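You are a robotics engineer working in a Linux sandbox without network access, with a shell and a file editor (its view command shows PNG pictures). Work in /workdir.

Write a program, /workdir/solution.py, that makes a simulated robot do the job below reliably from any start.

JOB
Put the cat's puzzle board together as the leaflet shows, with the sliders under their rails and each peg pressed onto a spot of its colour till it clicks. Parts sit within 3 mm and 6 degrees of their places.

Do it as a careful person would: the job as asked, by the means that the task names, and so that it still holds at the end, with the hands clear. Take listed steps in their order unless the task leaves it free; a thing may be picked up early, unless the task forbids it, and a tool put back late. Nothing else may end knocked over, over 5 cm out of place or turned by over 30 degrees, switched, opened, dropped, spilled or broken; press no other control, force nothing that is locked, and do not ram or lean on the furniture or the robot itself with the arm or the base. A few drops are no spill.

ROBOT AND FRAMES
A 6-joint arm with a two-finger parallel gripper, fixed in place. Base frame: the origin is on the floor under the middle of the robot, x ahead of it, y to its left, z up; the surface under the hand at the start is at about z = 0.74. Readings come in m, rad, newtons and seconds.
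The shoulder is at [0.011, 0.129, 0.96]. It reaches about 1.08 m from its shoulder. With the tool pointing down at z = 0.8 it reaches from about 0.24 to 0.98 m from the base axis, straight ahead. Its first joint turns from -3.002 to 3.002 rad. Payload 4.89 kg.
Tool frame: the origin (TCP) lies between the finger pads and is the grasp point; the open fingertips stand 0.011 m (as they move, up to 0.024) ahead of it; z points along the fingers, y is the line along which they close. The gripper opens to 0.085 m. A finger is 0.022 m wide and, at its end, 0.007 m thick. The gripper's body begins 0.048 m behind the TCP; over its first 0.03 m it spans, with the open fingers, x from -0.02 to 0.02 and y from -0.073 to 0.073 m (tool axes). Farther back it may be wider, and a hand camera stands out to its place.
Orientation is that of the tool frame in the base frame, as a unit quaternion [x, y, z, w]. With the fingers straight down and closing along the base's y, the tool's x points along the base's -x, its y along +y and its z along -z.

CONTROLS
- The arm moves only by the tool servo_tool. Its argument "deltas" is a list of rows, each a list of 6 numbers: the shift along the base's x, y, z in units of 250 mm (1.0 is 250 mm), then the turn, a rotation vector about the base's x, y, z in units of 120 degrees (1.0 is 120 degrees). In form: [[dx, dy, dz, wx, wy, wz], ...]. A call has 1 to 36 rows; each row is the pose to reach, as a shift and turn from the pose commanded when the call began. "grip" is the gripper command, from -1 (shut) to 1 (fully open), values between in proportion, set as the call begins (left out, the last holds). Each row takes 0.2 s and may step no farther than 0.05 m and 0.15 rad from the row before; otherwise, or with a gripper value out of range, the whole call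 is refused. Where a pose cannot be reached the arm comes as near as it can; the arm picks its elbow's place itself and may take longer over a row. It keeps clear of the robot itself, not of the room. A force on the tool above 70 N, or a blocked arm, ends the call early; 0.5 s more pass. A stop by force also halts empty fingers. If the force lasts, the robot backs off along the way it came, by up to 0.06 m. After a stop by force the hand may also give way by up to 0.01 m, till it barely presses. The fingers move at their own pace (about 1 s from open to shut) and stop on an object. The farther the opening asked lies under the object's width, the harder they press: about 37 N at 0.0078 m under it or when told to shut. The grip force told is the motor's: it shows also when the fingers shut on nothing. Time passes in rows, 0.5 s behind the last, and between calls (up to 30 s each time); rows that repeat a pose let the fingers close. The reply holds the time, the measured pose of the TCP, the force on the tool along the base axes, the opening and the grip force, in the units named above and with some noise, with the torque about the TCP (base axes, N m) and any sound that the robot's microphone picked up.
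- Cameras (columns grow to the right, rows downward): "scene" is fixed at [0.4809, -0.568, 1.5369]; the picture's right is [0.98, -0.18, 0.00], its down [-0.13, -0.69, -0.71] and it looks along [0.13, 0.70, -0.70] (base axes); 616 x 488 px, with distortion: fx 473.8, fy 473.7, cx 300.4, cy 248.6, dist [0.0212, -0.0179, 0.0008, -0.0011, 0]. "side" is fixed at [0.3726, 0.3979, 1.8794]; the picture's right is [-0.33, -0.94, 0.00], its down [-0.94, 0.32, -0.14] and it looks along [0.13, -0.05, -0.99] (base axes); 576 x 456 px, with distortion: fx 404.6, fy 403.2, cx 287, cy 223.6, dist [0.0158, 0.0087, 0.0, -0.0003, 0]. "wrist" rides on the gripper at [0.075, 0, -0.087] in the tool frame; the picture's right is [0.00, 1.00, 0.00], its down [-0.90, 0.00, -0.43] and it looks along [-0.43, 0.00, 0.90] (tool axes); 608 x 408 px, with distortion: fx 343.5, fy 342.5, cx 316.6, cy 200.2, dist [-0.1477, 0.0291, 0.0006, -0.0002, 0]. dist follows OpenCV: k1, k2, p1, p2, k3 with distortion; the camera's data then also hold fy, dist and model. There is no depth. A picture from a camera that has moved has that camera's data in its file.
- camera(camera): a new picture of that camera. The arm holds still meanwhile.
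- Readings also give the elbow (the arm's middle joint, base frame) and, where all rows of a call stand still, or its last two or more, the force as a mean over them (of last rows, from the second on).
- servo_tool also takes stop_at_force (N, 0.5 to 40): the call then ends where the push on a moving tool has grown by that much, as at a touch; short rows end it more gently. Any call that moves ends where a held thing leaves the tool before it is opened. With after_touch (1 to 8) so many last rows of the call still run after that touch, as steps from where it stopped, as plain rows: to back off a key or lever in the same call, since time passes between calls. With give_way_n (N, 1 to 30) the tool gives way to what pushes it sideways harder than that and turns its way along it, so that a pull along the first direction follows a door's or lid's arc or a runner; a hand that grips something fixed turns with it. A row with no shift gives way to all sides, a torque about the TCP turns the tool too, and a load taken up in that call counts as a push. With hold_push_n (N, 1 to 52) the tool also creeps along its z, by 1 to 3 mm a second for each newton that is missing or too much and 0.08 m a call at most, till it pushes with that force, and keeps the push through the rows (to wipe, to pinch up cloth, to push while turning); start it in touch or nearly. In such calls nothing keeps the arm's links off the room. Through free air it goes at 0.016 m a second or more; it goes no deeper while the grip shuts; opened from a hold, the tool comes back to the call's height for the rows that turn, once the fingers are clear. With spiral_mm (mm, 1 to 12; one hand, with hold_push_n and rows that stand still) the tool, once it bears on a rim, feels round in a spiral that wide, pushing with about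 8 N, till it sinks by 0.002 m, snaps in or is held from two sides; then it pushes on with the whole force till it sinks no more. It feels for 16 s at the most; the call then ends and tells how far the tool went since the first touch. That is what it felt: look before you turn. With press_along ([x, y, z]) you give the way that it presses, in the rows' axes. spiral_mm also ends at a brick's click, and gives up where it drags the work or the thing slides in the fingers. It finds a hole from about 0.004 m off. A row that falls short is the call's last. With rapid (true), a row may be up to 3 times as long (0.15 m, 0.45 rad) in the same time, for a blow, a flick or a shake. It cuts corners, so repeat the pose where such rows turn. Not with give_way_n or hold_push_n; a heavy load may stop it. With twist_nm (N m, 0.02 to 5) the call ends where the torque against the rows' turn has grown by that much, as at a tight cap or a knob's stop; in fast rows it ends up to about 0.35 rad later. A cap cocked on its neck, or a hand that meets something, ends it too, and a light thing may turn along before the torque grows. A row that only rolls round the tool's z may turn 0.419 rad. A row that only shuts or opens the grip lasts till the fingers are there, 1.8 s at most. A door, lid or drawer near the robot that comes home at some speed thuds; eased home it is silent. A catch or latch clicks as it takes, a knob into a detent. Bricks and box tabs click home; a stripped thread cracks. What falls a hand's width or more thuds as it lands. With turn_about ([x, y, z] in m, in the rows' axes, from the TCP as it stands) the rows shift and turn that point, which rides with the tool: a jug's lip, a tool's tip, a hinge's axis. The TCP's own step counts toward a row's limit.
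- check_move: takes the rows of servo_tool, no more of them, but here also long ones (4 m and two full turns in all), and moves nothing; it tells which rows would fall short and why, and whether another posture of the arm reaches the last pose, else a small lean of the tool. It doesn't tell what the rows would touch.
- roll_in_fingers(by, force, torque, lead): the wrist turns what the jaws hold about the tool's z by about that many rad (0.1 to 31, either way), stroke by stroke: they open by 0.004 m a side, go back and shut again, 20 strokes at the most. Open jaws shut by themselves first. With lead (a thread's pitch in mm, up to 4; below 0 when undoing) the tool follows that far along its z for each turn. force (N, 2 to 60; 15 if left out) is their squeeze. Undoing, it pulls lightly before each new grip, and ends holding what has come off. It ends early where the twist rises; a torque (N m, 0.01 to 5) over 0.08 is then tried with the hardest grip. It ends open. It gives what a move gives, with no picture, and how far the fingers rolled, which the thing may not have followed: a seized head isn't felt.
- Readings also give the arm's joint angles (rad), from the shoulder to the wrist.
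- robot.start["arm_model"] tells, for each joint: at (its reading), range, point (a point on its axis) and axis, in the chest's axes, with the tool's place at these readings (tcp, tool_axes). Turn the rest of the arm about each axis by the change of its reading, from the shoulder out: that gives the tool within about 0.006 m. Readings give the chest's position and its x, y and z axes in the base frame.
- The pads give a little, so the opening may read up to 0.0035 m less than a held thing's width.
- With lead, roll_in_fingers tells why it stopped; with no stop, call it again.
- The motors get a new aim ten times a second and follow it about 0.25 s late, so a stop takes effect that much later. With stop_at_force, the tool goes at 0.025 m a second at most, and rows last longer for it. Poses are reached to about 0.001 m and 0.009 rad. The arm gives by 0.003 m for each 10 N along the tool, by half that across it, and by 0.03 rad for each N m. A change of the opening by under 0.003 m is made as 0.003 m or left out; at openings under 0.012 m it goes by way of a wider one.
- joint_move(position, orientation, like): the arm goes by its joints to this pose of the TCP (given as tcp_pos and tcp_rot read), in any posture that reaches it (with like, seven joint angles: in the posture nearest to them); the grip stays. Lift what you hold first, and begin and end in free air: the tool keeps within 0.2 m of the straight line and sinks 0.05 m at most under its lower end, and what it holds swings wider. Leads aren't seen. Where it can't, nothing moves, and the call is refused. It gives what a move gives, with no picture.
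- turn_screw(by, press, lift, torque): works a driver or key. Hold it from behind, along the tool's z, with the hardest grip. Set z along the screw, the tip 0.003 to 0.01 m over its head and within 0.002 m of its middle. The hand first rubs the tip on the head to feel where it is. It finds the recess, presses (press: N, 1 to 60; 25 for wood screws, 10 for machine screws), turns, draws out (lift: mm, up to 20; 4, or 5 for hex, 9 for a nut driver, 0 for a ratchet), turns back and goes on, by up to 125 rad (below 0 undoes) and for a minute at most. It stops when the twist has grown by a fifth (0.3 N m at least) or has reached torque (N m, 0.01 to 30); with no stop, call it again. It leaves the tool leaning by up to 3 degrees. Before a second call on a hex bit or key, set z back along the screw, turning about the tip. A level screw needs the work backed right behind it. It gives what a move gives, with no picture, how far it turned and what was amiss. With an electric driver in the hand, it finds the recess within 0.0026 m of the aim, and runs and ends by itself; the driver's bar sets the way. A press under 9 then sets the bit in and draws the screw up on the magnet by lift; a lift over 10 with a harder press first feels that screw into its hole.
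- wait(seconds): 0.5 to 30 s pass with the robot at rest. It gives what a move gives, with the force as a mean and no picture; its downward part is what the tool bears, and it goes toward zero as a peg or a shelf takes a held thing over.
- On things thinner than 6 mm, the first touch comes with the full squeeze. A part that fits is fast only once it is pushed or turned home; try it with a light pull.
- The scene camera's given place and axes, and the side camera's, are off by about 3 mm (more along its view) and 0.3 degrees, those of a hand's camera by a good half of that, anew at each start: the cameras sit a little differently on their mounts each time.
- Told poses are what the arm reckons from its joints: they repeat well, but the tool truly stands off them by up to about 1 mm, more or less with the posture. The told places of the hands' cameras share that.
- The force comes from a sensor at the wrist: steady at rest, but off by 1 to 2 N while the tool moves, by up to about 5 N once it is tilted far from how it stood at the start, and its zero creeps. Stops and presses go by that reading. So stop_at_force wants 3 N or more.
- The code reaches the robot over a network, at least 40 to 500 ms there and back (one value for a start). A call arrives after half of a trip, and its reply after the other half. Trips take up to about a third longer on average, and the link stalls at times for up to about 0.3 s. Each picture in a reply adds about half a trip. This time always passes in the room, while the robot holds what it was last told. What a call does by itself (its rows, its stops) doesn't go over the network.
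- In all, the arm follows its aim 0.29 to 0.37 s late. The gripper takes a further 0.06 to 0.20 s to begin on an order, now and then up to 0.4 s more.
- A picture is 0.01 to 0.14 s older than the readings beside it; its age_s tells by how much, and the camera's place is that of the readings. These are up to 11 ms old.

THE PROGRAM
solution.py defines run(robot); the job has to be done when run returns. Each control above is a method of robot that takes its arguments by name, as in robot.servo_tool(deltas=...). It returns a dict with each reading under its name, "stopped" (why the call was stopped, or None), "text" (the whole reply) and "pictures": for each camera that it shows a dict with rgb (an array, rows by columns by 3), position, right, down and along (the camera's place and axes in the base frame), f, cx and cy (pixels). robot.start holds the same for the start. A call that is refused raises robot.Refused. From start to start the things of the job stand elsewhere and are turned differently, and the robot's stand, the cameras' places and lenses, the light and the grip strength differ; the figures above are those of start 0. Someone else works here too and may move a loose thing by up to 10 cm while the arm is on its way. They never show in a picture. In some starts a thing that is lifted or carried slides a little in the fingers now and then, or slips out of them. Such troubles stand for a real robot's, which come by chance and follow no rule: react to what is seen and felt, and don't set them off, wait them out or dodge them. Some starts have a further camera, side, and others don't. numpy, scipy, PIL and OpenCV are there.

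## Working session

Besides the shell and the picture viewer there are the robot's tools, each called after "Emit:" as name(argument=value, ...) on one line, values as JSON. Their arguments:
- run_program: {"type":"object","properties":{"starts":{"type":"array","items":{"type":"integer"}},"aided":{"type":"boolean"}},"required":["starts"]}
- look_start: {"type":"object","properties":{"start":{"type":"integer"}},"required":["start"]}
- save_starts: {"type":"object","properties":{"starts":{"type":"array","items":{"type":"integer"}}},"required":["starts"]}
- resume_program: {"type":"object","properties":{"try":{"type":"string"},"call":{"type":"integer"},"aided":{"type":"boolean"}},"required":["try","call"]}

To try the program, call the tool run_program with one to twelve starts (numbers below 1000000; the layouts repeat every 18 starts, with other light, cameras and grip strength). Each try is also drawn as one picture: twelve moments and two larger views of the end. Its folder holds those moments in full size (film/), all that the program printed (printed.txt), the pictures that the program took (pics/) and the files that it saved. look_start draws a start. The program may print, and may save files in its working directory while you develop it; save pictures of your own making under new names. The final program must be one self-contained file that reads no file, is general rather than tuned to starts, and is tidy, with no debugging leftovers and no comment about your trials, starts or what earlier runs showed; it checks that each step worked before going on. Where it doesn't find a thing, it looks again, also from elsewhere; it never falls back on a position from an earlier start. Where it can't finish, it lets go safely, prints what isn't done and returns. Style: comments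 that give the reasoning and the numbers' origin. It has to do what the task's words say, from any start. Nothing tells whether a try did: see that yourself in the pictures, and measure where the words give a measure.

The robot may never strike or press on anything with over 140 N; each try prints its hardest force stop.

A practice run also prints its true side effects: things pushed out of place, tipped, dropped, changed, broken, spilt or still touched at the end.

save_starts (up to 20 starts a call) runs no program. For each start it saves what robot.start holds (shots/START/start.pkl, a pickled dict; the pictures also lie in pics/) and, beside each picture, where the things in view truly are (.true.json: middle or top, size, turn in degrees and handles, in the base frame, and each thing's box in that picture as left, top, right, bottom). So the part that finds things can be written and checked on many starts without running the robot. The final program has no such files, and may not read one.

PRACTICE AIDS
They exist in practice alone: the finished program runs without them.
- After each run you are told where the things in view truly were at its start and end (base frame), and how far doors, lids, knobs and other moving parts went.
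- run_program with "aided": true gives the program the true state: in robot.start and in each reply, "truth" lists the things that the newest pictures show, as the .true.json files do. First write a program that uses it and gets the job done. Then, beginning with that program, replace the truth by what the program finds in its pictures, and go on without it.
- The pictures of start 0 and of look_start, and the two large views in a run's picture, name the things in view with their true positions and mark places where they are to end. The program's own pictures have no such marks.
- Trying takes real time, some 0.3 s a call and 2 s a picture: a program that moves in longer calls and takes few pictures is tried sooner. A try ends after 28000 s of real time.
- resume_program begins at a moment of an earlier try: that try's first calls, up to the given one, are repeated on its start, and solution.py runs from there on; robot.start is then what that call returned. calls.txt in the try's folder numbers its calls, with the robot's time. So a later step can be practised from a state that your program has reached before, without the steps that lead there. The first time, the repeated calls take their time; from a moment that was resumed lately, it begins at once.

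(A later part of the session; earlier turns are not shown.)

Emit:
run_program(starts=[312,313,314,315,316,317,4006,50125,600231,77777,901234,8421])

```text
start 312: the program ran to its end; ended at 1177 s after 626 calls; force stops 0; side effects: none; picture: runs/035_start312/film.png
truly, at the start (base frame, m): puzzle board middle [0.74, 0.05, 0.758], turned -90.0 degrees; red slider middle [0.594, -0.448, 0.753], turned -37.0 degrees; yellow slider middle [0.565, -0.152, 0.753], turned 79.0 degrees; blue slider middle [0.699, -0.392, 0.753], turned -145.0 degrees; stop pin middle [0.664, -0.152, 0.761], turned 146.0 degrees; notched upright middle [0.595, 0.131, 0.782], turned -63.0 degrees; notched upright middle [0.584, 0.372, 0.782], turned 79.0 degrees; notched upright middle [0.675, 0.463, 0.782], turned 68.0 degrees; green treat drum middle [0.762, 0.511, 0.759], turned -89.0 degrees; purple treat drum middle [0.559, -0.011, 0.759], turned 35.0 degrees; treat cup middle [0.566, 0.262, 0.758], turned -167.0 degrees; cup cover middle [0.619, -0.31, 0.755], turned -30.0 degrees; treat cup middle [0.697, 0.3, 0.758], turned -20.0 degrees; cup cover middle [1.045, -0.236, 0.755], turned 149.0 degrees; tall orange peg middle [0.748, -0.278, 0.75], turned -4.0 degrees; short teal peg middle [0.523, -0.218, 0.75], turned 95.0 degrees
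truly, at the end (base frame, m): puzzle board middle [0.741, 0.051, 0.758], turned -91.0 degrees; red slider middle [0.678, 0.156, 0.777], turned -90.0 degrees; yellow slider middle [0.677, 0.105, 0.777], turned 89.0 degrees; blue slider middle [0.677, 0.054, 0.777], turned -90.0 degrees; stop pin middle [0.676, 0.004, 0.768], turned 160.0 degrees; notched upright middle [0.807, 0.179, 0.789], turned -91.0 degrees; notched upright middle [0.805, 0.097, 0.789], turned 89.0 degrees; notched upright middle [0.804, 0.015, 0.789], turned 90.0 degrees; green treat drum middle [0.806, 0.137, 0.82], turned -91.0 degrees; purple treat drum middle [0.805, 0.056, 0.819], turned -90.0 degrees; treat cup middle [0.738, -0.066, 0.765], turned 163.0 degrees; cup cover middle [0.801, -0.067, 0.791], turned -1.0 degrees; treat cup middle [0.801, -0.067, 0.765], turned -50.0 degrees; cup cover middle [0.737, -0.066, 0.791], turned 149.0 degrees; tall orange peg middle [0.743, 0.038, 0.793], turned 7.0 degrees; short teal peg middle [0.743, 0.075, 0.781], turned -2.0 degrees
Setback: the jaws didn't get the orange peg
The puzzle is put together.

start 313: the program ran to its end; ended at 1241 s after 607 calls; force stops 0; side effects: none; picture: runs/035_start313/film.png
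truly, at the start (base frame, m): puzzle board middle [0.853, 0.006, 0.758], turned -89.0 degrees; red slider middle [0.648, -0.333, 0.753], turned 13.0 degrees; yellow slider middle [0.647, -0.246, 0.753], turned -139.0 degrees; blue slider middle [0.731, -0.268, 0.753], turned 162.0 degrees; stop pin middle [0.691, 0.042, 0.761], turned -69.0 degrees; notched upright middle [0.821, 0.351, 0.782], turned 165.0 degrees; notched upright middle [0.79, 0.477, 0.782], turned -129.0 degrees; notched upright middle [0.941, 0.374, 0.782], turned -50.0 degrees; green treat drum middle [0.742, 0.24, 0.759], turned -74.0 degrees; purple treat drum middle [0.962, 0.284, 0.759], turned -87.0 degrees; treat cup middle [0.657, 0.331, 0.758], turned -144.0 degrees; cup cover middle [0.825, -0.235, 0.755], turned 33.0 degrees; treat cup middle [0.706, 0.435, 0.758], turned -88.0 degrees; cup cover middle [0.691, -0.108, 0.755], turned -46.0 degrees; tall orange peg middle [0.943, -0.304, 0.75], turned 4.0 degrees; short teal peg middle [0.743, -0.343, 0.75], turned 117.0 degrees
truly, at the end (base frame, m): puzzle board middle [0.852, 0.006, 0.758], turned -89.0 degrees; red slider middle [0.786, 0.107, 0.777], turned 91.0 degrees; yellow slider middle [0.787, 0.057, 0.777], turned -89.0 degrees; blue slider middle [0.788, 0.006, 0.777], turned 91.0 degrees; stop pin middle [0.789, -0.043, 0.768], turned -68.0 degrees; notched upright middle [0.914, 0.135, 0.789], turned 91.0 degrees; notched upright middle [0.917, -0.029, 0.789], turned -89.0 degrees; notched upright middle [0.915, 0.053, 0.789], turned -89.0 degrees; green treat drum middle [0.915, 0.094, 0.819], turned -89.0 degrees; purple treat drum middle [0.916, 0.012, 0.82], turned 91.0 degrees; treat cup middle [0.916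, -0.111, 0.765], turned -173.0 degrees; cup cover middle [0.915, -0.111, 0.791], turned 49.0 degrees; treat cup middle [0.853, -0.112, 0.765], turned -132.0 degrees; cup cover middle [0.852, -0.112, 0.791], turned -45.0 degrees; tall orange peg middle [0.853, 0.067, 0.793], turned 129.0 degrees; short teal peg middle [0.854, 0.03, 0.781], turned -43.0 degrees
The puzzle is put together.

start 314: the program ran to its end; ended at 1020 s after 590 calls; force stops 0; side effects: none; picture: runs/035_start314/film.png
truly, at the start (base frame, m): puzzle board middle [0.849, 0.035, 0.758], turned -94.0 degrees; red slider middle [0.752, -0.304, 0.753], turned -113.0 degrees; yellow slider middle [0.587, -0.382, 0.753], turned 120.0 degrees; blue slider middle [0.669, -0.35, 0.753], turned 165.0 degrees; stop pin middle [0.614, -0.081, 0.761], turned -91.0 degrees; notched upright middle [0.678, 0.2, 0.782], turned 61.0 degrees; notched upright middle [0.959, 0.455, 0.782], turned -8.0 degrees; notched upright middle [0.903, 0.325, 0.782], turned 50.0 degrees; green treat drum middle [0.686, 0.451, 0.759], turned 60.0 degrees; purple treat drum middle [0.878, 0.417, 0.759], turned 83.0 degrees; treat cup middle [0.57, 0.162, 0.758], turned -167.0 degrees; cup cover middle [0.832, -0.238, 0.755], turned 57.0 degrees; treat cup middle [0.768, 0.348, 0.758], turned -167.0 degrees; cup cover middle [1.026, -0.228, 0.755], turned -155.0 degrees; tall orange peg middle [0.678, -0.107, 0.75], turned -156.0 degrees; short teal peg middle [0.747, -0.184, 0.75], turned -54.0 degrees
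truly, at the end (base frame, m): puzzle board middle [0.85, 0.035, 0.758], turned -95.0 degrees; red slider middle [0.795, 0.144, 0.777], turned -95.0 degrees; yellow slider middle [0.792, 0.094, 0.777], turned 85.0 degrees; blue slider middle [0.787, 0.042, 0.777], turned -94.0 degrees; stop pin middle [0.782, -0.007, 0.768], turned -82.0 degrees; notched upright middle [0.925, 0.157, 0.789], turned 85.0 degrees; notched upright middle [0.911, -0.007, 0.789], turned -95.0 degrees; notched upright middle [0.918, 0.075, 0.789], turned 85.0 degrees; green treat drum middle [0.922, 0.115, 0.819], turned 85.0 degrees; purple treat drum middle [0.915, 0.034, 0.819], turned -95.0 degrees; treat cup middle [0.838, -0.083, 0.765], turned 174.0 degrees; cup cover middle [0.902, -0.088, 0.791], turned 67.0 degrees; treat cup middle [0.902, -0.088, 0.765], turned 158.0 degrees; cup cover middle [0.837, -0.083, 0.791], turned -160.0 degrees; tall orange peg middle [0.864, 0.169, 0.793], turned 24.0 degrees; short teal peg middle [0.861, 0.132, 0.781], turned 71.0 degrees
The puzzle is put together.

start 315: the program ran to its end; ended at 1153 s after 608 calls; force stops 0; side effects: none; picture: runs/035_start315/film.png
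truly, at the start (base frame, m): puzzle board middle [0.838, 0.084, 0.758], turned -89.0 degrees; red slider middle [1.044, -0.3, 0.753], turned 95.0 degrees; yellow slider middle [0.764, -0.403, 0.753], turned 171.0 degrees; blue slider middle [0.975, -0.371, 0.753], turned -18.0 degrees; stop pin middle [0.637, 0.163, 0.761], turned -179.0 degrees; notched upright middle [0.766, 0.322, 0.782], turned 30.0 degrees; notched upright middle [0.974, 0.092, 0.782], turned 178.0 degrees; notched upright middle [0.972, 0.281, 0.782], turned -54.0 degrees; green treat drum middle [0.668, 0.384, 0.759], turned 107.0 degrees; purple treat drum middle [0.694, 0.544, 0.759], turned -35.0 degrees; treat cup middle [0.949, 0.346, 0.758], turned 79.0 degrees; cup cover middle [0.835, -0.238, 0.755], turned -121.0 degrees; treat cup middle [0.669, 0.222, 0.758], turned 151.0 degrees; cup cover middle [0.655, 0.088, 0.755], turned -116.0 degrees; tall orange peg middle [0.746, -0.319, 0.75], turned 76.0 degrees; short teal peg middle [0.779, -0.156, 0.75], turned 50.0 degrees
truly, at the end (base frame, m): puzzle board middle [0.833, 0.086, 0.758], turned -89.0 degrees; red slider middle [0.769, 0.189, 0.777], turned 91.0 degrees; yellow slider middle [0.77, 0.139, 0.777], turned -89.0 degrees; blue slider middle [0.77, 0.089, 0.777], turned 90.0 degrees; stop pin middle [0.77, 0.037, 0.768], turned 174.0 degrees; notched upright middle [0.898, 0.051, 0.789], turned 91.0 degrees; notched upright middle [0.896, 0.214, 0.789], turned 91.0 degrees; notched upright middle [0.897, 0.132, 0.789], turned -89.0 degrees; green treat drum middle [0.897, 0.174, 0.82], turned 91.0 degrees; purple treat drum middle [0.898, 0.093, 0.819], turned -89.0 degrees; treat cup middle [0.897, -0.031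, 0.765], turned 50.0 degrees; cup cover middle [0.897, -0.031, 0.791], turned -105.0 degrees; treat cup middle [0.833, -0.032, 0.765], turned 119.0 degrees; cup cover middle [0.833, -0.031, 0.791], turned -130.0 degrees; tall orange peg middle [0.836, 0.073, 0.793], turned -104.0 degrees; short teal peg middle [0.835, 0.184, 0.781], turned -176.0 degrees
Setback: stopped in row 3: the held thing left the tool; the commanded pose is now the measured one
The puzzle is put together.

start 316: the program ran to its end; ended at 1092 s after 609 calls; force stops 0; side effects: none; picture: runs/035_start316/film.png
truly, at the start (base frame, m): puzzle board middle [0.79, 0.0, 0.758], turned -90.0 degrees; red slider middle [0.833, -0.507, 0.753], turned -101.0 degrees; yellow slider middle [0.615, -0.212, 0.753], turned -72.0 degrees; blue slider middle [1.039, -0.406, 0.753], turned -120.0 degrees; stop pin middle [0.819, -0.201, 0.761], turned -172.0 degrees; notched upright middle [0.581, 0.077, 0.782], turned -59.0 degrees; notched upright middle [0.868, 0.221, 0.782], turned -129.0 degrees; notched upright middle [0.804, 0.301, 0.782], turned -36.0 degrees; green treat drum middle [0.988, 0.317, 0.759], turned 35.0 degrees; purple treat drum middle [0.725, 0.226, 0.759], turned -20.0 degrees; treat cup middle [0.62, 0.163, 0.758], turned -177.0 degrees; cup cover middle [0.879, -0.319, 0.755], turned 15.0 degrees; treat cup middle [0.625, 0.347, 0.758], turned -27.0 degrees; cup cover middle [0.716, -0.238, 0.755], turned -89.0 degrees; tall orange peg middle [0.931, -0.127, 0.75], turned -86.0 degrees; short teal peg middle [0.605, -0.125, 0.75], turned -124.0 degrees
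truly, at the end (base frame, m): puzzle board middle [0.789, 0.002, 0.758], turned -90.0 degrees; red slider middle [0.726, 0.106, 0.777], turned -90.0 degrees; yellow slider middle [0.726, 0.055, 0.777], turned -90.0 degrees; blue slider middle [0.726, 0.005, 0.777], turned -90.0 degrees; stop pin middle [0.725, -0.045, 0.768], turned -154.0 degrees; notched upright middle [0.854, 0.13, 0.789], turned -90.0 degrees; notched upright middle [0.854, 0.048, 0.789], turned -90.0 degrees; notched upright middle [0.853, -0.034, 0.789], turned -91.0 degrees; green treat drum middle [0.854, 0.089, 0.819], turned -90.0 degrees; purple treat drum middle [0.854, 0.008, 0.819], turned -90.0 degrees; treat cup middle [0.851, -0.115, 0.765], turned 167.0 degrees; cup cover middle [0.787, -0.115, 0.791], turned 29.0 degrees; treat cup middle [0.787, -0.115, 0.765], turned -58.0 degrees; cup cover middle [0.852, -0.115, 0.791], turned -74.0 degrees; tall orange peg middle [0.792, 0.137, 0.793], turned 123.0 degrees; short teal peg middle [0.792, 0.1, 0.781], turned 105.0 degrees
The puzzle is put together.

start 317: the program ran to its end; ended at 1221 s after 615 calls; force stops 0; side effects: none; picture: runs/035_start317/film.png
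truly, at the start (base frame, m): puzzle board middle [0.84, 0.05, 0.758], turned -90.0 degrees; red slider middle [0.651, -0.288, 0.753], turned 142.0 degrees; yellow slider middle [0.67, 0.037, 0.753], turned 65.0 degrees; blue slider middle [0.688, -0.206, 0.753], turned -109.0 degrees; stop pin middle [0.632, -0.138, 0.761], turned -110.0 degrees; notched upright middle [0.704, 0.27, 0.782], turned 6.0 degrees; notched upright middle [0.766, 0.559, 0.782], turned 76.0 degrees; notched upright middle [1.003, 0.366, 0.782], turned 120.0 degrees; green treat drum middle [0.715, 0.352, 0.759], turned 71.0 degrees; purple treat drum middle [0.857, 0.417, 0.759], turned 93.0 degrees; treat cup middle [0.681, 0.193, 0.758], turned 5.0 degrees; cup cover middle [0.756, -0.48, 0.755], turned 87.0 degrees; treat cup middle [0.706, 0.473, 0.758], turned 76.0 degrees; cup cover middle [1.064, -0.289, 0.755], turned 178.0 degrees; tall orange peg middle [1.01, 0.039, 0.75], turned 97.0 degrees; short teal peg middle [0.679, -0.437, 0.75], turned -11.0 degrees
truly, at the end (base frame, m): puzzle board middle [0.84, 0.051, 0.758], turned -90.0 degrees; red slider middle [0.776, 0.153, 0.777], turned 91.0 degrees; yellow slider middle [0.776, 0.102, 0.777], turned 90.0 degrees; blue slider middle [0.775, 0.052, 0.777], turned -91.0 degrees; stop pin middle [0.775, 0.002, 0.768], turned -96.0 degrees; notched upright middle [0.904, 0.178, 0.789], turned -90.0 degrees; notched upright middle [0.903, 0.014, 0.789], turned 90.0 degrees; notched upright middle [0.904, 0.096, 0.789], turned 90.0 degrees; green treat drum middle [0.903, 0.137, 0.819], turned 90.0 degrees; purple treat drum middle [0.904, 0.055, 0.819], turned -90.0 degrees; treat cup middle [0.901, -0.068, 0.765],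 turned -10.0 degrees; cup cover middle [0.837, -0.068, 0.791], turned 117.0 degrees; treat cup middle [0.837, -0.067, 0.765], turned 35.0 degrees; cup cover middle [0.901, -0.069, 0.791], turned 177.0 degrees; tall orange peg middle [0.842, 0.112, 0.793], turned -102.0 degrees; short teal peg middle [0.842, 0.001, 0.781], turned 108.0 degrees
The puzzle is put together.

start 4006: the program ran to its end; ended at 1695 s after 861 calls; force stops 0; side effects: none; picture: runs/035_start4006/film.png
truly, at the start (base frame, m): puzzle board middle [0.79, 0.0, 0.758], turned -90.0 degrees; red slider middle [0.833, -0.508, 0.753], turned -101.0 degrees; yellow slider middle [0.615, -0.212, 0.753], turned -72.0 degrees; blue slider middle [1.039, -0.406, 0.753], turned -120.0 degrees; stop pin middle [0.819, -0.201, 0.761], turned -172.0 degrees; notched upright middle [0.581, 0.077, 0.782], turned -59.0 degrees; notched upright middle [0.868, 0.221, 0.782], turned -129.0 degrees; notched upright middle [0.804, 0.301, 0.782], turned -36.0 degrees; green treat drum middle [0.988, 0.317, 0.759], turned 35.0 degrees; purple treat drum middle [0.725, 0.226, 0.759], turned -20.0 degrees; treat cup middle [0.62, 0.163, 0.758], turned -177.0 degrees; cup cover middle [0.879, -0.319, 0.755], turned 15.0 degrees; treat cup middle [0.625, 0.347, 0.758], turned -27.0 degrees; cup cover middle [0.716, -0.238, 0.755], turned -89.0 degrees; tall orange peg middle [0.931, -0.127, 0.75], turned -86.0 degrees; short teal peg middle [0.604, -0.125, 0.75], turned -124.0 degrees
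truly, at the end (base frame, m): puzzle board middle [0.789, 0.0, 0.758], turned -90.0 degrees; red slider middle [0.726, 0.103, 0.777], turned -91.0 degrees; yellow slider middle [0.725, 0.053, 0.777], turned -91.0 degrees; blue slider middle [0.725, 0.002, 0.777], turned -90.0 degrees; stop pin middle [0.725, -0.048, 0.768], turned -158.0 degrees; notched upright middle [0.854, 0.128, 0.789], turned -90.0 degrees; notched upright middle [0.853, 0.046, 0.789], turned -90.0 degrees; notched upright middle [0.853, -0.036, 0.789], turned 90.0 degrees; green treat drum middle [0.854, 0.087, 0.819], turned -90.0 degrees; purple treat drum middle [0.852, 0.004, 0.819], turned 90.0 degrees; treat cup middle [0.848, -0.117, 0.776], turned -88.0 degrees; cup cover middle [0.879, -0.319, 0.755], turned 15.0 degrees; treat cup middle [0.625, 0.347, 0.758], turned -27.0 degrees; cup cover middle [0.716, -0.238, 0.755], turned -89.0 degrees; tall orange peg middle [0.791, 0.061, 0.793], turned 99.0 degrees; short teal peg middle [0.791, 0.024, 0.781], turned 168.0 degrees
Setback: stopped in row 15: the held thing left the tool; the commanded pose is now the measured one
Setback: the upright is no longer where it was
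Setback: stopped in row 13: the held thing left the tool; the commanded pose is now the measured one
Setback: stopped in row 2: the held thing left the tool; the commanded pose is now the measured one
Setback: stopped in row 2: the held thing left the tool; the commanded pose is now the measured one
Setback: stopped in row 2: the held thing left the tool; the commanded pose is now the measured one
Setback: stopped in row 21: the held thing left the tool; the commanded pose is now the measured one
Setback: no teal peg can be got at
Setback: no teal peg can be got at
Setback: no teal peg can be got at
Setback: no teal peg can be got at
Setback: no teal peg can be got at
Setback: no teal peg can be got at
Setback: no teal peg can be got at
Setback: no teal peg can be got at
Setback: no teal peg can be got at
Setback: no teal peg can be got at
Setback: no teal peg can be got at
Stopped: too many setbacks
Not put in: teal peg, cup, cover, cover

start 50125: the program ran to its end; ended at 1036 s after 599 calls; force stops 0; side effects: none; picture: runs/035_start50125/film.png
truly, at the start (base frame, m): puzzle board middle [0.724, -0.053, 0.758], turned 84.0 degrees; red slider middle [0.699, -0.288, 0.753], turned 8.0 degrees; yellow slider middle [0.604, -0.316, 0.753], turned -105.0 degrees; blue slider middle [0.742, -0.523, 0.753], turned 107.0 degrees; stop pin middle [0.651, 0.168, 0.761], turned -85.0 degrees; notched upright middle [0.82, 0.159, 0.782], turned 150.0 degrees; notched upright middle [0.81, 0.311, 0.782], turned 116.0 degrees; notched upright middle [0.641, 0.236, 0.782], turned 139.0 degrees; green treat drum middle [0.706, 0.311, 0.759], turned -81.0 degrees; purple treat drum middle [0.937, 0.347, 0.759], turned 17.0 degrees; treat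 cup middle [0.784, 0.24, 0.758], turned 65.0 degrees; cup cover middle [1.053, -0.366, 0.755], turned 179.0 degrees; treat cup middle [0.722, 0.426, 0.758], turned -111.0 degrees; cup cover middle [0.912, -0.488, 0.755], turned -129.0 degrees; tall orange peg middle [0.677, -0.407, 0.75], turned 95.0 degrees; short teal peg middle [0.867, -0.303, 0.75], turned 149.0 degrees
truly, at the end (base frame, m): puzzle board middle [0.723, -0.053, 0.758], turned 84.0 degrees; red slider middle [0.776, -0.162, 0.777], turned 85.0 degrees; yellow slider middle [0.782, -0.112, 0.777], turned -96.0 degrees; blue slider middle [0.787, -0.06, 0.777], turned 85.0 degrees; stop pin middle [0.792, -0.011, 0.768], turned -75.0 degrees; notched upright middle [0.647, -0.174, 0.789], turned 84.0 degrees; notched upright middle [0.663, -0.011, 0.789], turned 84.0 degrees; notched upright middle [0.655, -0.093, 0.789], turned 84.0 degrees; green treat drum middle [0.651, -0.134, 0.819], turned 84.0 degrees; purple treat drum middle [0.66, -0.052, 0.819], turned -96.0 degrees; treat cup middle [0.673, 0.07, 0.765], turned 45.0 degrees; cup cover middle [0.673, 0.07, 0.791], turned -172.0 degrees; treat cup middle [0.737, 0.064, 0.765], turned -146.0 degrees; cup cover middle [0.736, 0.064, 0.791], turned -105.0 degrees; tall orange peg middle [0.722, -0.04, 0.793], turned -110.0 degrees; short teal peg middle [0.711, -0.151, 0.781], turned 34.0 degrees
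The puzzle is put together.

start 600231: the program ran to its end; ended at 1107 s after 627 calls; force stops 0; side effects: none; picture: runs/035_start600231/film.png
truly, at the start (base frame, m): puzzle board middle [0.84, 0.046, 0.758], turned 92.0 degrees; red slider middle [0.947, -0.208, 0.753], turned -70.0 degrees; yellow slider middle [0.682, -0.084, 0.753], turned -126.0 degrees; blue slider middle [0.846, -0.32, 0.753], turned 17.0 degrees; stop pin middle [0.781, -0.356, 0.761], turned 140.0 degrees; notched upright middle [0.743, 0.33, 0.782], turned -92.0 degrees; notched upright middle [0.684, 0.392, 0.782], turned -81.0 degrees; notched upright middle [0.884, 0.282, 0.782], turned -8.0 degrees; green treat drum middle [0.874, 0.363, 0.759], turned 41.0 degrees; purple treat drum middle [0.826, 0.488, 0.759], turned 90.0 degrees; treat cup middle [0.677, 0.063, 0.758], turned 65.0 degrees; cup cover middle [0.948, -0.375, 0.755], turned 31.0 degrees; treat cup middle [0.67, 0.272, 0.758], turned 90.0 degrees; cup cover middle [0.841, -0.471, 0.755], turned 72.0 degrees; tall orange peg middle [0.996, 0.007, 0.75], turned -22.0 degrees; short teal peg middle [0.831, -0.158, 0.75], turned 87.0 degrees
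truly, at the end (base frame, m): puzzle board middle [0.84, 0.046, 0.758], turned 92.0 degrees; red slider middle [0.907, -0.056, 0.777], turned -89.0 degrees; yellow slider middle [0.906, -0.005, 0.777], turned -88.0 degrees; blue slider middle [0.904, 0.045, 0.777], turned 93.0 degrees; stop pin middle [0.903, 0.095, 0.768], turned 172.0 degrees; notched upright middle [0.778, -0.002, 0.789], turned -88.0 degrees; notched upright middle [0.775, 0.08, 0.789], turned -88.0 degrees; notched upright middle [0.78, -0.084, 0.789], turned -88.0 degrees; green treat drum middle [0.78, -0.043, 0.819], turned -88.0 degrees; purple treat drum middle [0.776, 0.039, 0.82], turned -88.0 degrees; treat cup middle [0.774, 0.162, 0.765], turned 71.0 degrees; cup cover middle [0.775, 0.162, 0.791], turned 63.0 degrees; treat cup middle [0.839, 0.163, 0.765], turned 77.0 degrees; cup cover middle [0.838, 0.164, 0.791], turned 119.0 degrees; tall orange peg middle [0.842, -0.089, 0.793], turned 111.0 degrees; short teal peg middle [0.841, -0.052, 0.781], turned -170.0 degrees
Setback: the orange peg has shifted in the jaws
The puzzle is put together.

start 77777: the program ran to its end; ended at 1670 s after 882 calls; force stops 0; side effects: none; picture: runs/035_start77777/film.png
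truly, at the start (base frame, m): puzzle board middle [0.672, 0.011, 0.758], turned -100.0 degrees; red slider middle [0.572, -0.602, 0.753], turned -9.0 degrees; yellow slider middle [0.481, -0.232, 0.753], turned 71.0 degrees; blue slider middle [0.827, -0.325, 0.753], turned 94.0 degrees; stop pin middle [0.743, -0.351, 0.761], turned 134.0 degrees; notched upright middle [0.614, 0.228, 0.782], turned 100.0 degrees; notched upright middle [0.676, 0.351, 0.782], turned -57.0 degrees; notched upright middle [0.897, 0.373, 0.782], turned 5.0 degrees; green treat drum middle [0.89, 0.156, 0.759], turned 45.0 degrees; purple treat drum middle [0.494, 0.11, 0.759], turned 113.0 degrees; treat cup middle [0.551, 0.338, 0.758], turned -81.0 degrees; cup cover middle [0.708, -0.269, 0.755], turned -127.0 degrees; treat cup middle [0.545, 0.247, 0.758], turned -97.0 degrees; cup cover middle [0.644, -0.444, 0.755], turned 104.0 degrees; tall orange peg middle [0.624, -0.24, 0.75], turned -30.0 degrees; short teal peg middle [0.831, -0.429, 0.75], turned -167.0 degrees
truly, at the end (base frame, m): puzzle board middle [0.671, 0.018, 0.758], turned -99.0 degrees; red slider middle [0.624, 0.128, 0.777], turned 81.0 degrees; yellow slider middle [0.616, 0.078, 0.777], turned 81.0 degrees; blue slider middle [0.609, 0.029, 0.777], turned 81.0 degrees; stop pin middle [0.601, -0.019, 0.768], turned 157.0 degrees; notched upright middle [0.754, 0.135, 0.789], turned 81.0 degrees; notched upright middle [0.742, 0.054, 0.789], turned -99.0 degrees; notched upright middle [0.729, -0.027, 0.789], turned -98.0 degrees; green treat drum middle [0.747, 0.095, 0.819], turned 81.0 degrees; purple treat drum middle [0.736, 0.013, 0.82], turned 81.0 degrees; treat cup middle [0.651, -0.098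, 0.765], turned -124.0 degrees; cup cover middle [0.714, -0.109, 0.791], turned -121.0 degrees; treat cup middle [0.715, -0.108, 0.765], turned -135.0 degrees; cup cover middle [0.65, -0.099, 0.791], turned 125.0 degrees; tall orange peg middle [0.694, 0.151, 0.793], turned -130.0 degrees; short teal peg middle [0.666, -0.031, 0.781], turned -160.0 degrees
Setback: the yellow slider doesn't sit in its place
Setback: the teal peg doesn't sit in its place
Setback: the teal peg has shifted in the jaws
Setback: the teal peg doesn't sit in its place
Setback: the teal peg is fast to the board
Setback: no teal peg can be got at
Setback: no teal peg can be got at
Setback: no teal peg can be got at
Setback: no teal peg can be got at
Setback: no teal peg can be got at
Setback: no teal peg can be got at
Setback: no teal peg can be got at
Setback: no teal peg can be got at
Setback: no teal peg can be got at
Setback: no teal peg can be got at
Stopped: too many setbacks
Not put in: teal peg

start 901234: the program ran to its end; ended at 1060 s after 606 calls; force stops 0; side effects: none; picture: runs/035_start901234/film.png
truly, at the start (base frame, m): puzzle board middle [0.79, 0.0, 0.758], turned -90.0 degrees; red slider middle [0.833, -0.507, 0.753], turned -101.0 degrees; yellow slider middle [0.615, -0.212, 0.753], turned -72.0 degrees; blue slider middle [1.039, -0.406, 0.753], turned -120.0 degrees; stop pin middle [0.819, -0.201, 0.761], turned -172.0 degrees; notched upright middle [0.581, 0.077, 0.782], turned -59.0 degrees; notched upright middle [0.868, 0.221, 0.782], turned -129.0 degrees; notched upright middle [0.804, 0.301, 0.782], turned -36.0 degrees; green treat drum middle [0.988, 0.317, 0.759], turned 35.0 degrees; purple treat drum middle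 [0.725, 0.226, 0.759], turned -20.0 degrees; treat cup middle [0.62, 0.163, 0.758], turned -177.0 degrees; cup cover middle [0.879, -0.319, 0.755], turned 15.0 degrees; treat cup middle [0.625, 0.347, 0.758], turned -27.0 degrees; cup cover middle [0.716, -0.238, 0.755], turned -89.0 degrees; tall orange peg middle [0.931, -0.127, 0.75], turned -86.0 degrees; short teal peg middle [0.605, -0.125, 0.75], turned -124.0 degrees
truly, at the end (base frame, m): puzzle board middle [0.788, 0.001, 0.758], turned -90.0 degrees; red slider middle [0.724, 0.104, 0.777], turned -90.0 degrees; yellow slider middle [0.724, 0.053, 0.777], turned -90.0 degrees; blue slider middle [0.724, 0.002, 0.777], turned -92.0 degrees; stop pin middle [0.724, -0.048, 0.768], turned -157.0 degrees; notched upright middle [0.852, 0.128, 0.789], turned -90.0 degrees; notched upright middle [0.852, 0.046, 0.789], turned -90.0 degrees; notched upright middle [0.851, -0.035, 0.789], turned -90.0 degrees; green treat drum middle [0.852, 0.088, 0.819], turned -90.0 degrees; purple treat drum middle [0.852, 0.006, 0.82], turned -90.0 degrees; treat cup middle [0.85, -0.118, 0.765], turned 167.0 degrees; cup cover middle [0.785, -0.117, 0.791], turned 30.0 degrees; treat cup middle [0.786, -0.118, 0.765], turned -58.0 degrees; cup cover middle [0.85, -0.118, 0.791], turned -74.0 degrees; tall orange peg middle [0.79, 0.062, 0.793], turned 98.0 degrees; short teal peg middle [0.79, 0.099, 0.781], turned 90.0 degrees
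The puzzle is put together.

start 8421: the program ran to its end; ended at 1136 s after 563 calls; force stops 0; side effects: none; picture: runs/035_start8421/film.png
truly, at the start (base frame, m): puzzle board middle [0.776, 0.045, 0.758], turned -93.0 degrees; red slider middle [0.581, -0.339, 0.753], turned -64.0 degrees; yellow slider middle [0.573, -0.128, 0.753], turned 63.0 degrees; blue slider middle [0.695, -0.232, 0.753], turned -36.0 degrees; stop pin middle [0.63, 0.111, 0.761], turned -51.0 degrees; notched upright middle [0.759, 0.562, 0.782], turned -96.0 degrees; notched upright middle [0.77, 0.401, 0.782], turned -147.0 degrees; notched upright middle [0.668, 0.436, 0.782], turned -161.0 degrees; green treat drum middle [0.746, 0.466, 0.759], turned -8.0 degrees; purple treat drum middle [0.896, 0.323, 0.759], turned 22.0 degrees; treat cup middle [0.67, 0.321, 0.758], turned 141.0 degrees; cup cover middle [0.548, 0.131, 0.755], turned -72.0 degrees; treat cup middle [0.577, 0.309, 0.758], turned -139.0 degrees; cup cover middle [0.694, -0.403, 0.755], turned -58.0 degrees; tall orange peg middle [0.837, -0.165, 0.75], turned 28.0 degrees; short teal peg middle [0.593, -0.238, 0.75], turned -149.0 degrees
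truly, at the end (base frame, m): puzzle board middle [0.774, 0.045, 0.758], turned -94.0 degrees; red slider middle [0.717, 0.152, 0.777], turned -93.0 degrees; yellow slider middle [0.714, 0.101, 0.777], turned 87.0 degrees; blue slider middle [0.71, 0.05, 0.777], turned -94.0 degrees; stop pin middle [0.707, 0.001, 0.768], turned -70.0 degrees; notched upright middle [0.835, 0.004, 0.789], turned -94.0 degrees; notched upright middle [0.846, 0.168, 0.789], turned -94.0 degrees; notched upright middle [0.841, 0.086, 0.789], turned 86.0 degrees; green treat drum middle [0.843, 0.127, 0.819], turned 86.0 degrees; purple treat drum middle [0.838, 0.045, 0.82], turned -94.0 degrees; treat cup middle [0.828, -0.078, 0.765], turned 108.0 degrees; cup cover middle [0.828, -0.077, 0.791], turned -90.0 degrees; treat cup middle [0.764, -0.074, 0.765], turned -172.0 degrees; cup cover middle [0.764, -0.074, 0.791], turned -32.0 degrees; tall orange peg middle [0.785, 0.179, 0.793], turned -145.0 degrees; short teal peg middle [0.778, 0.069, 0.781], turned -4.0 degrees
The puzzle is put together.
```

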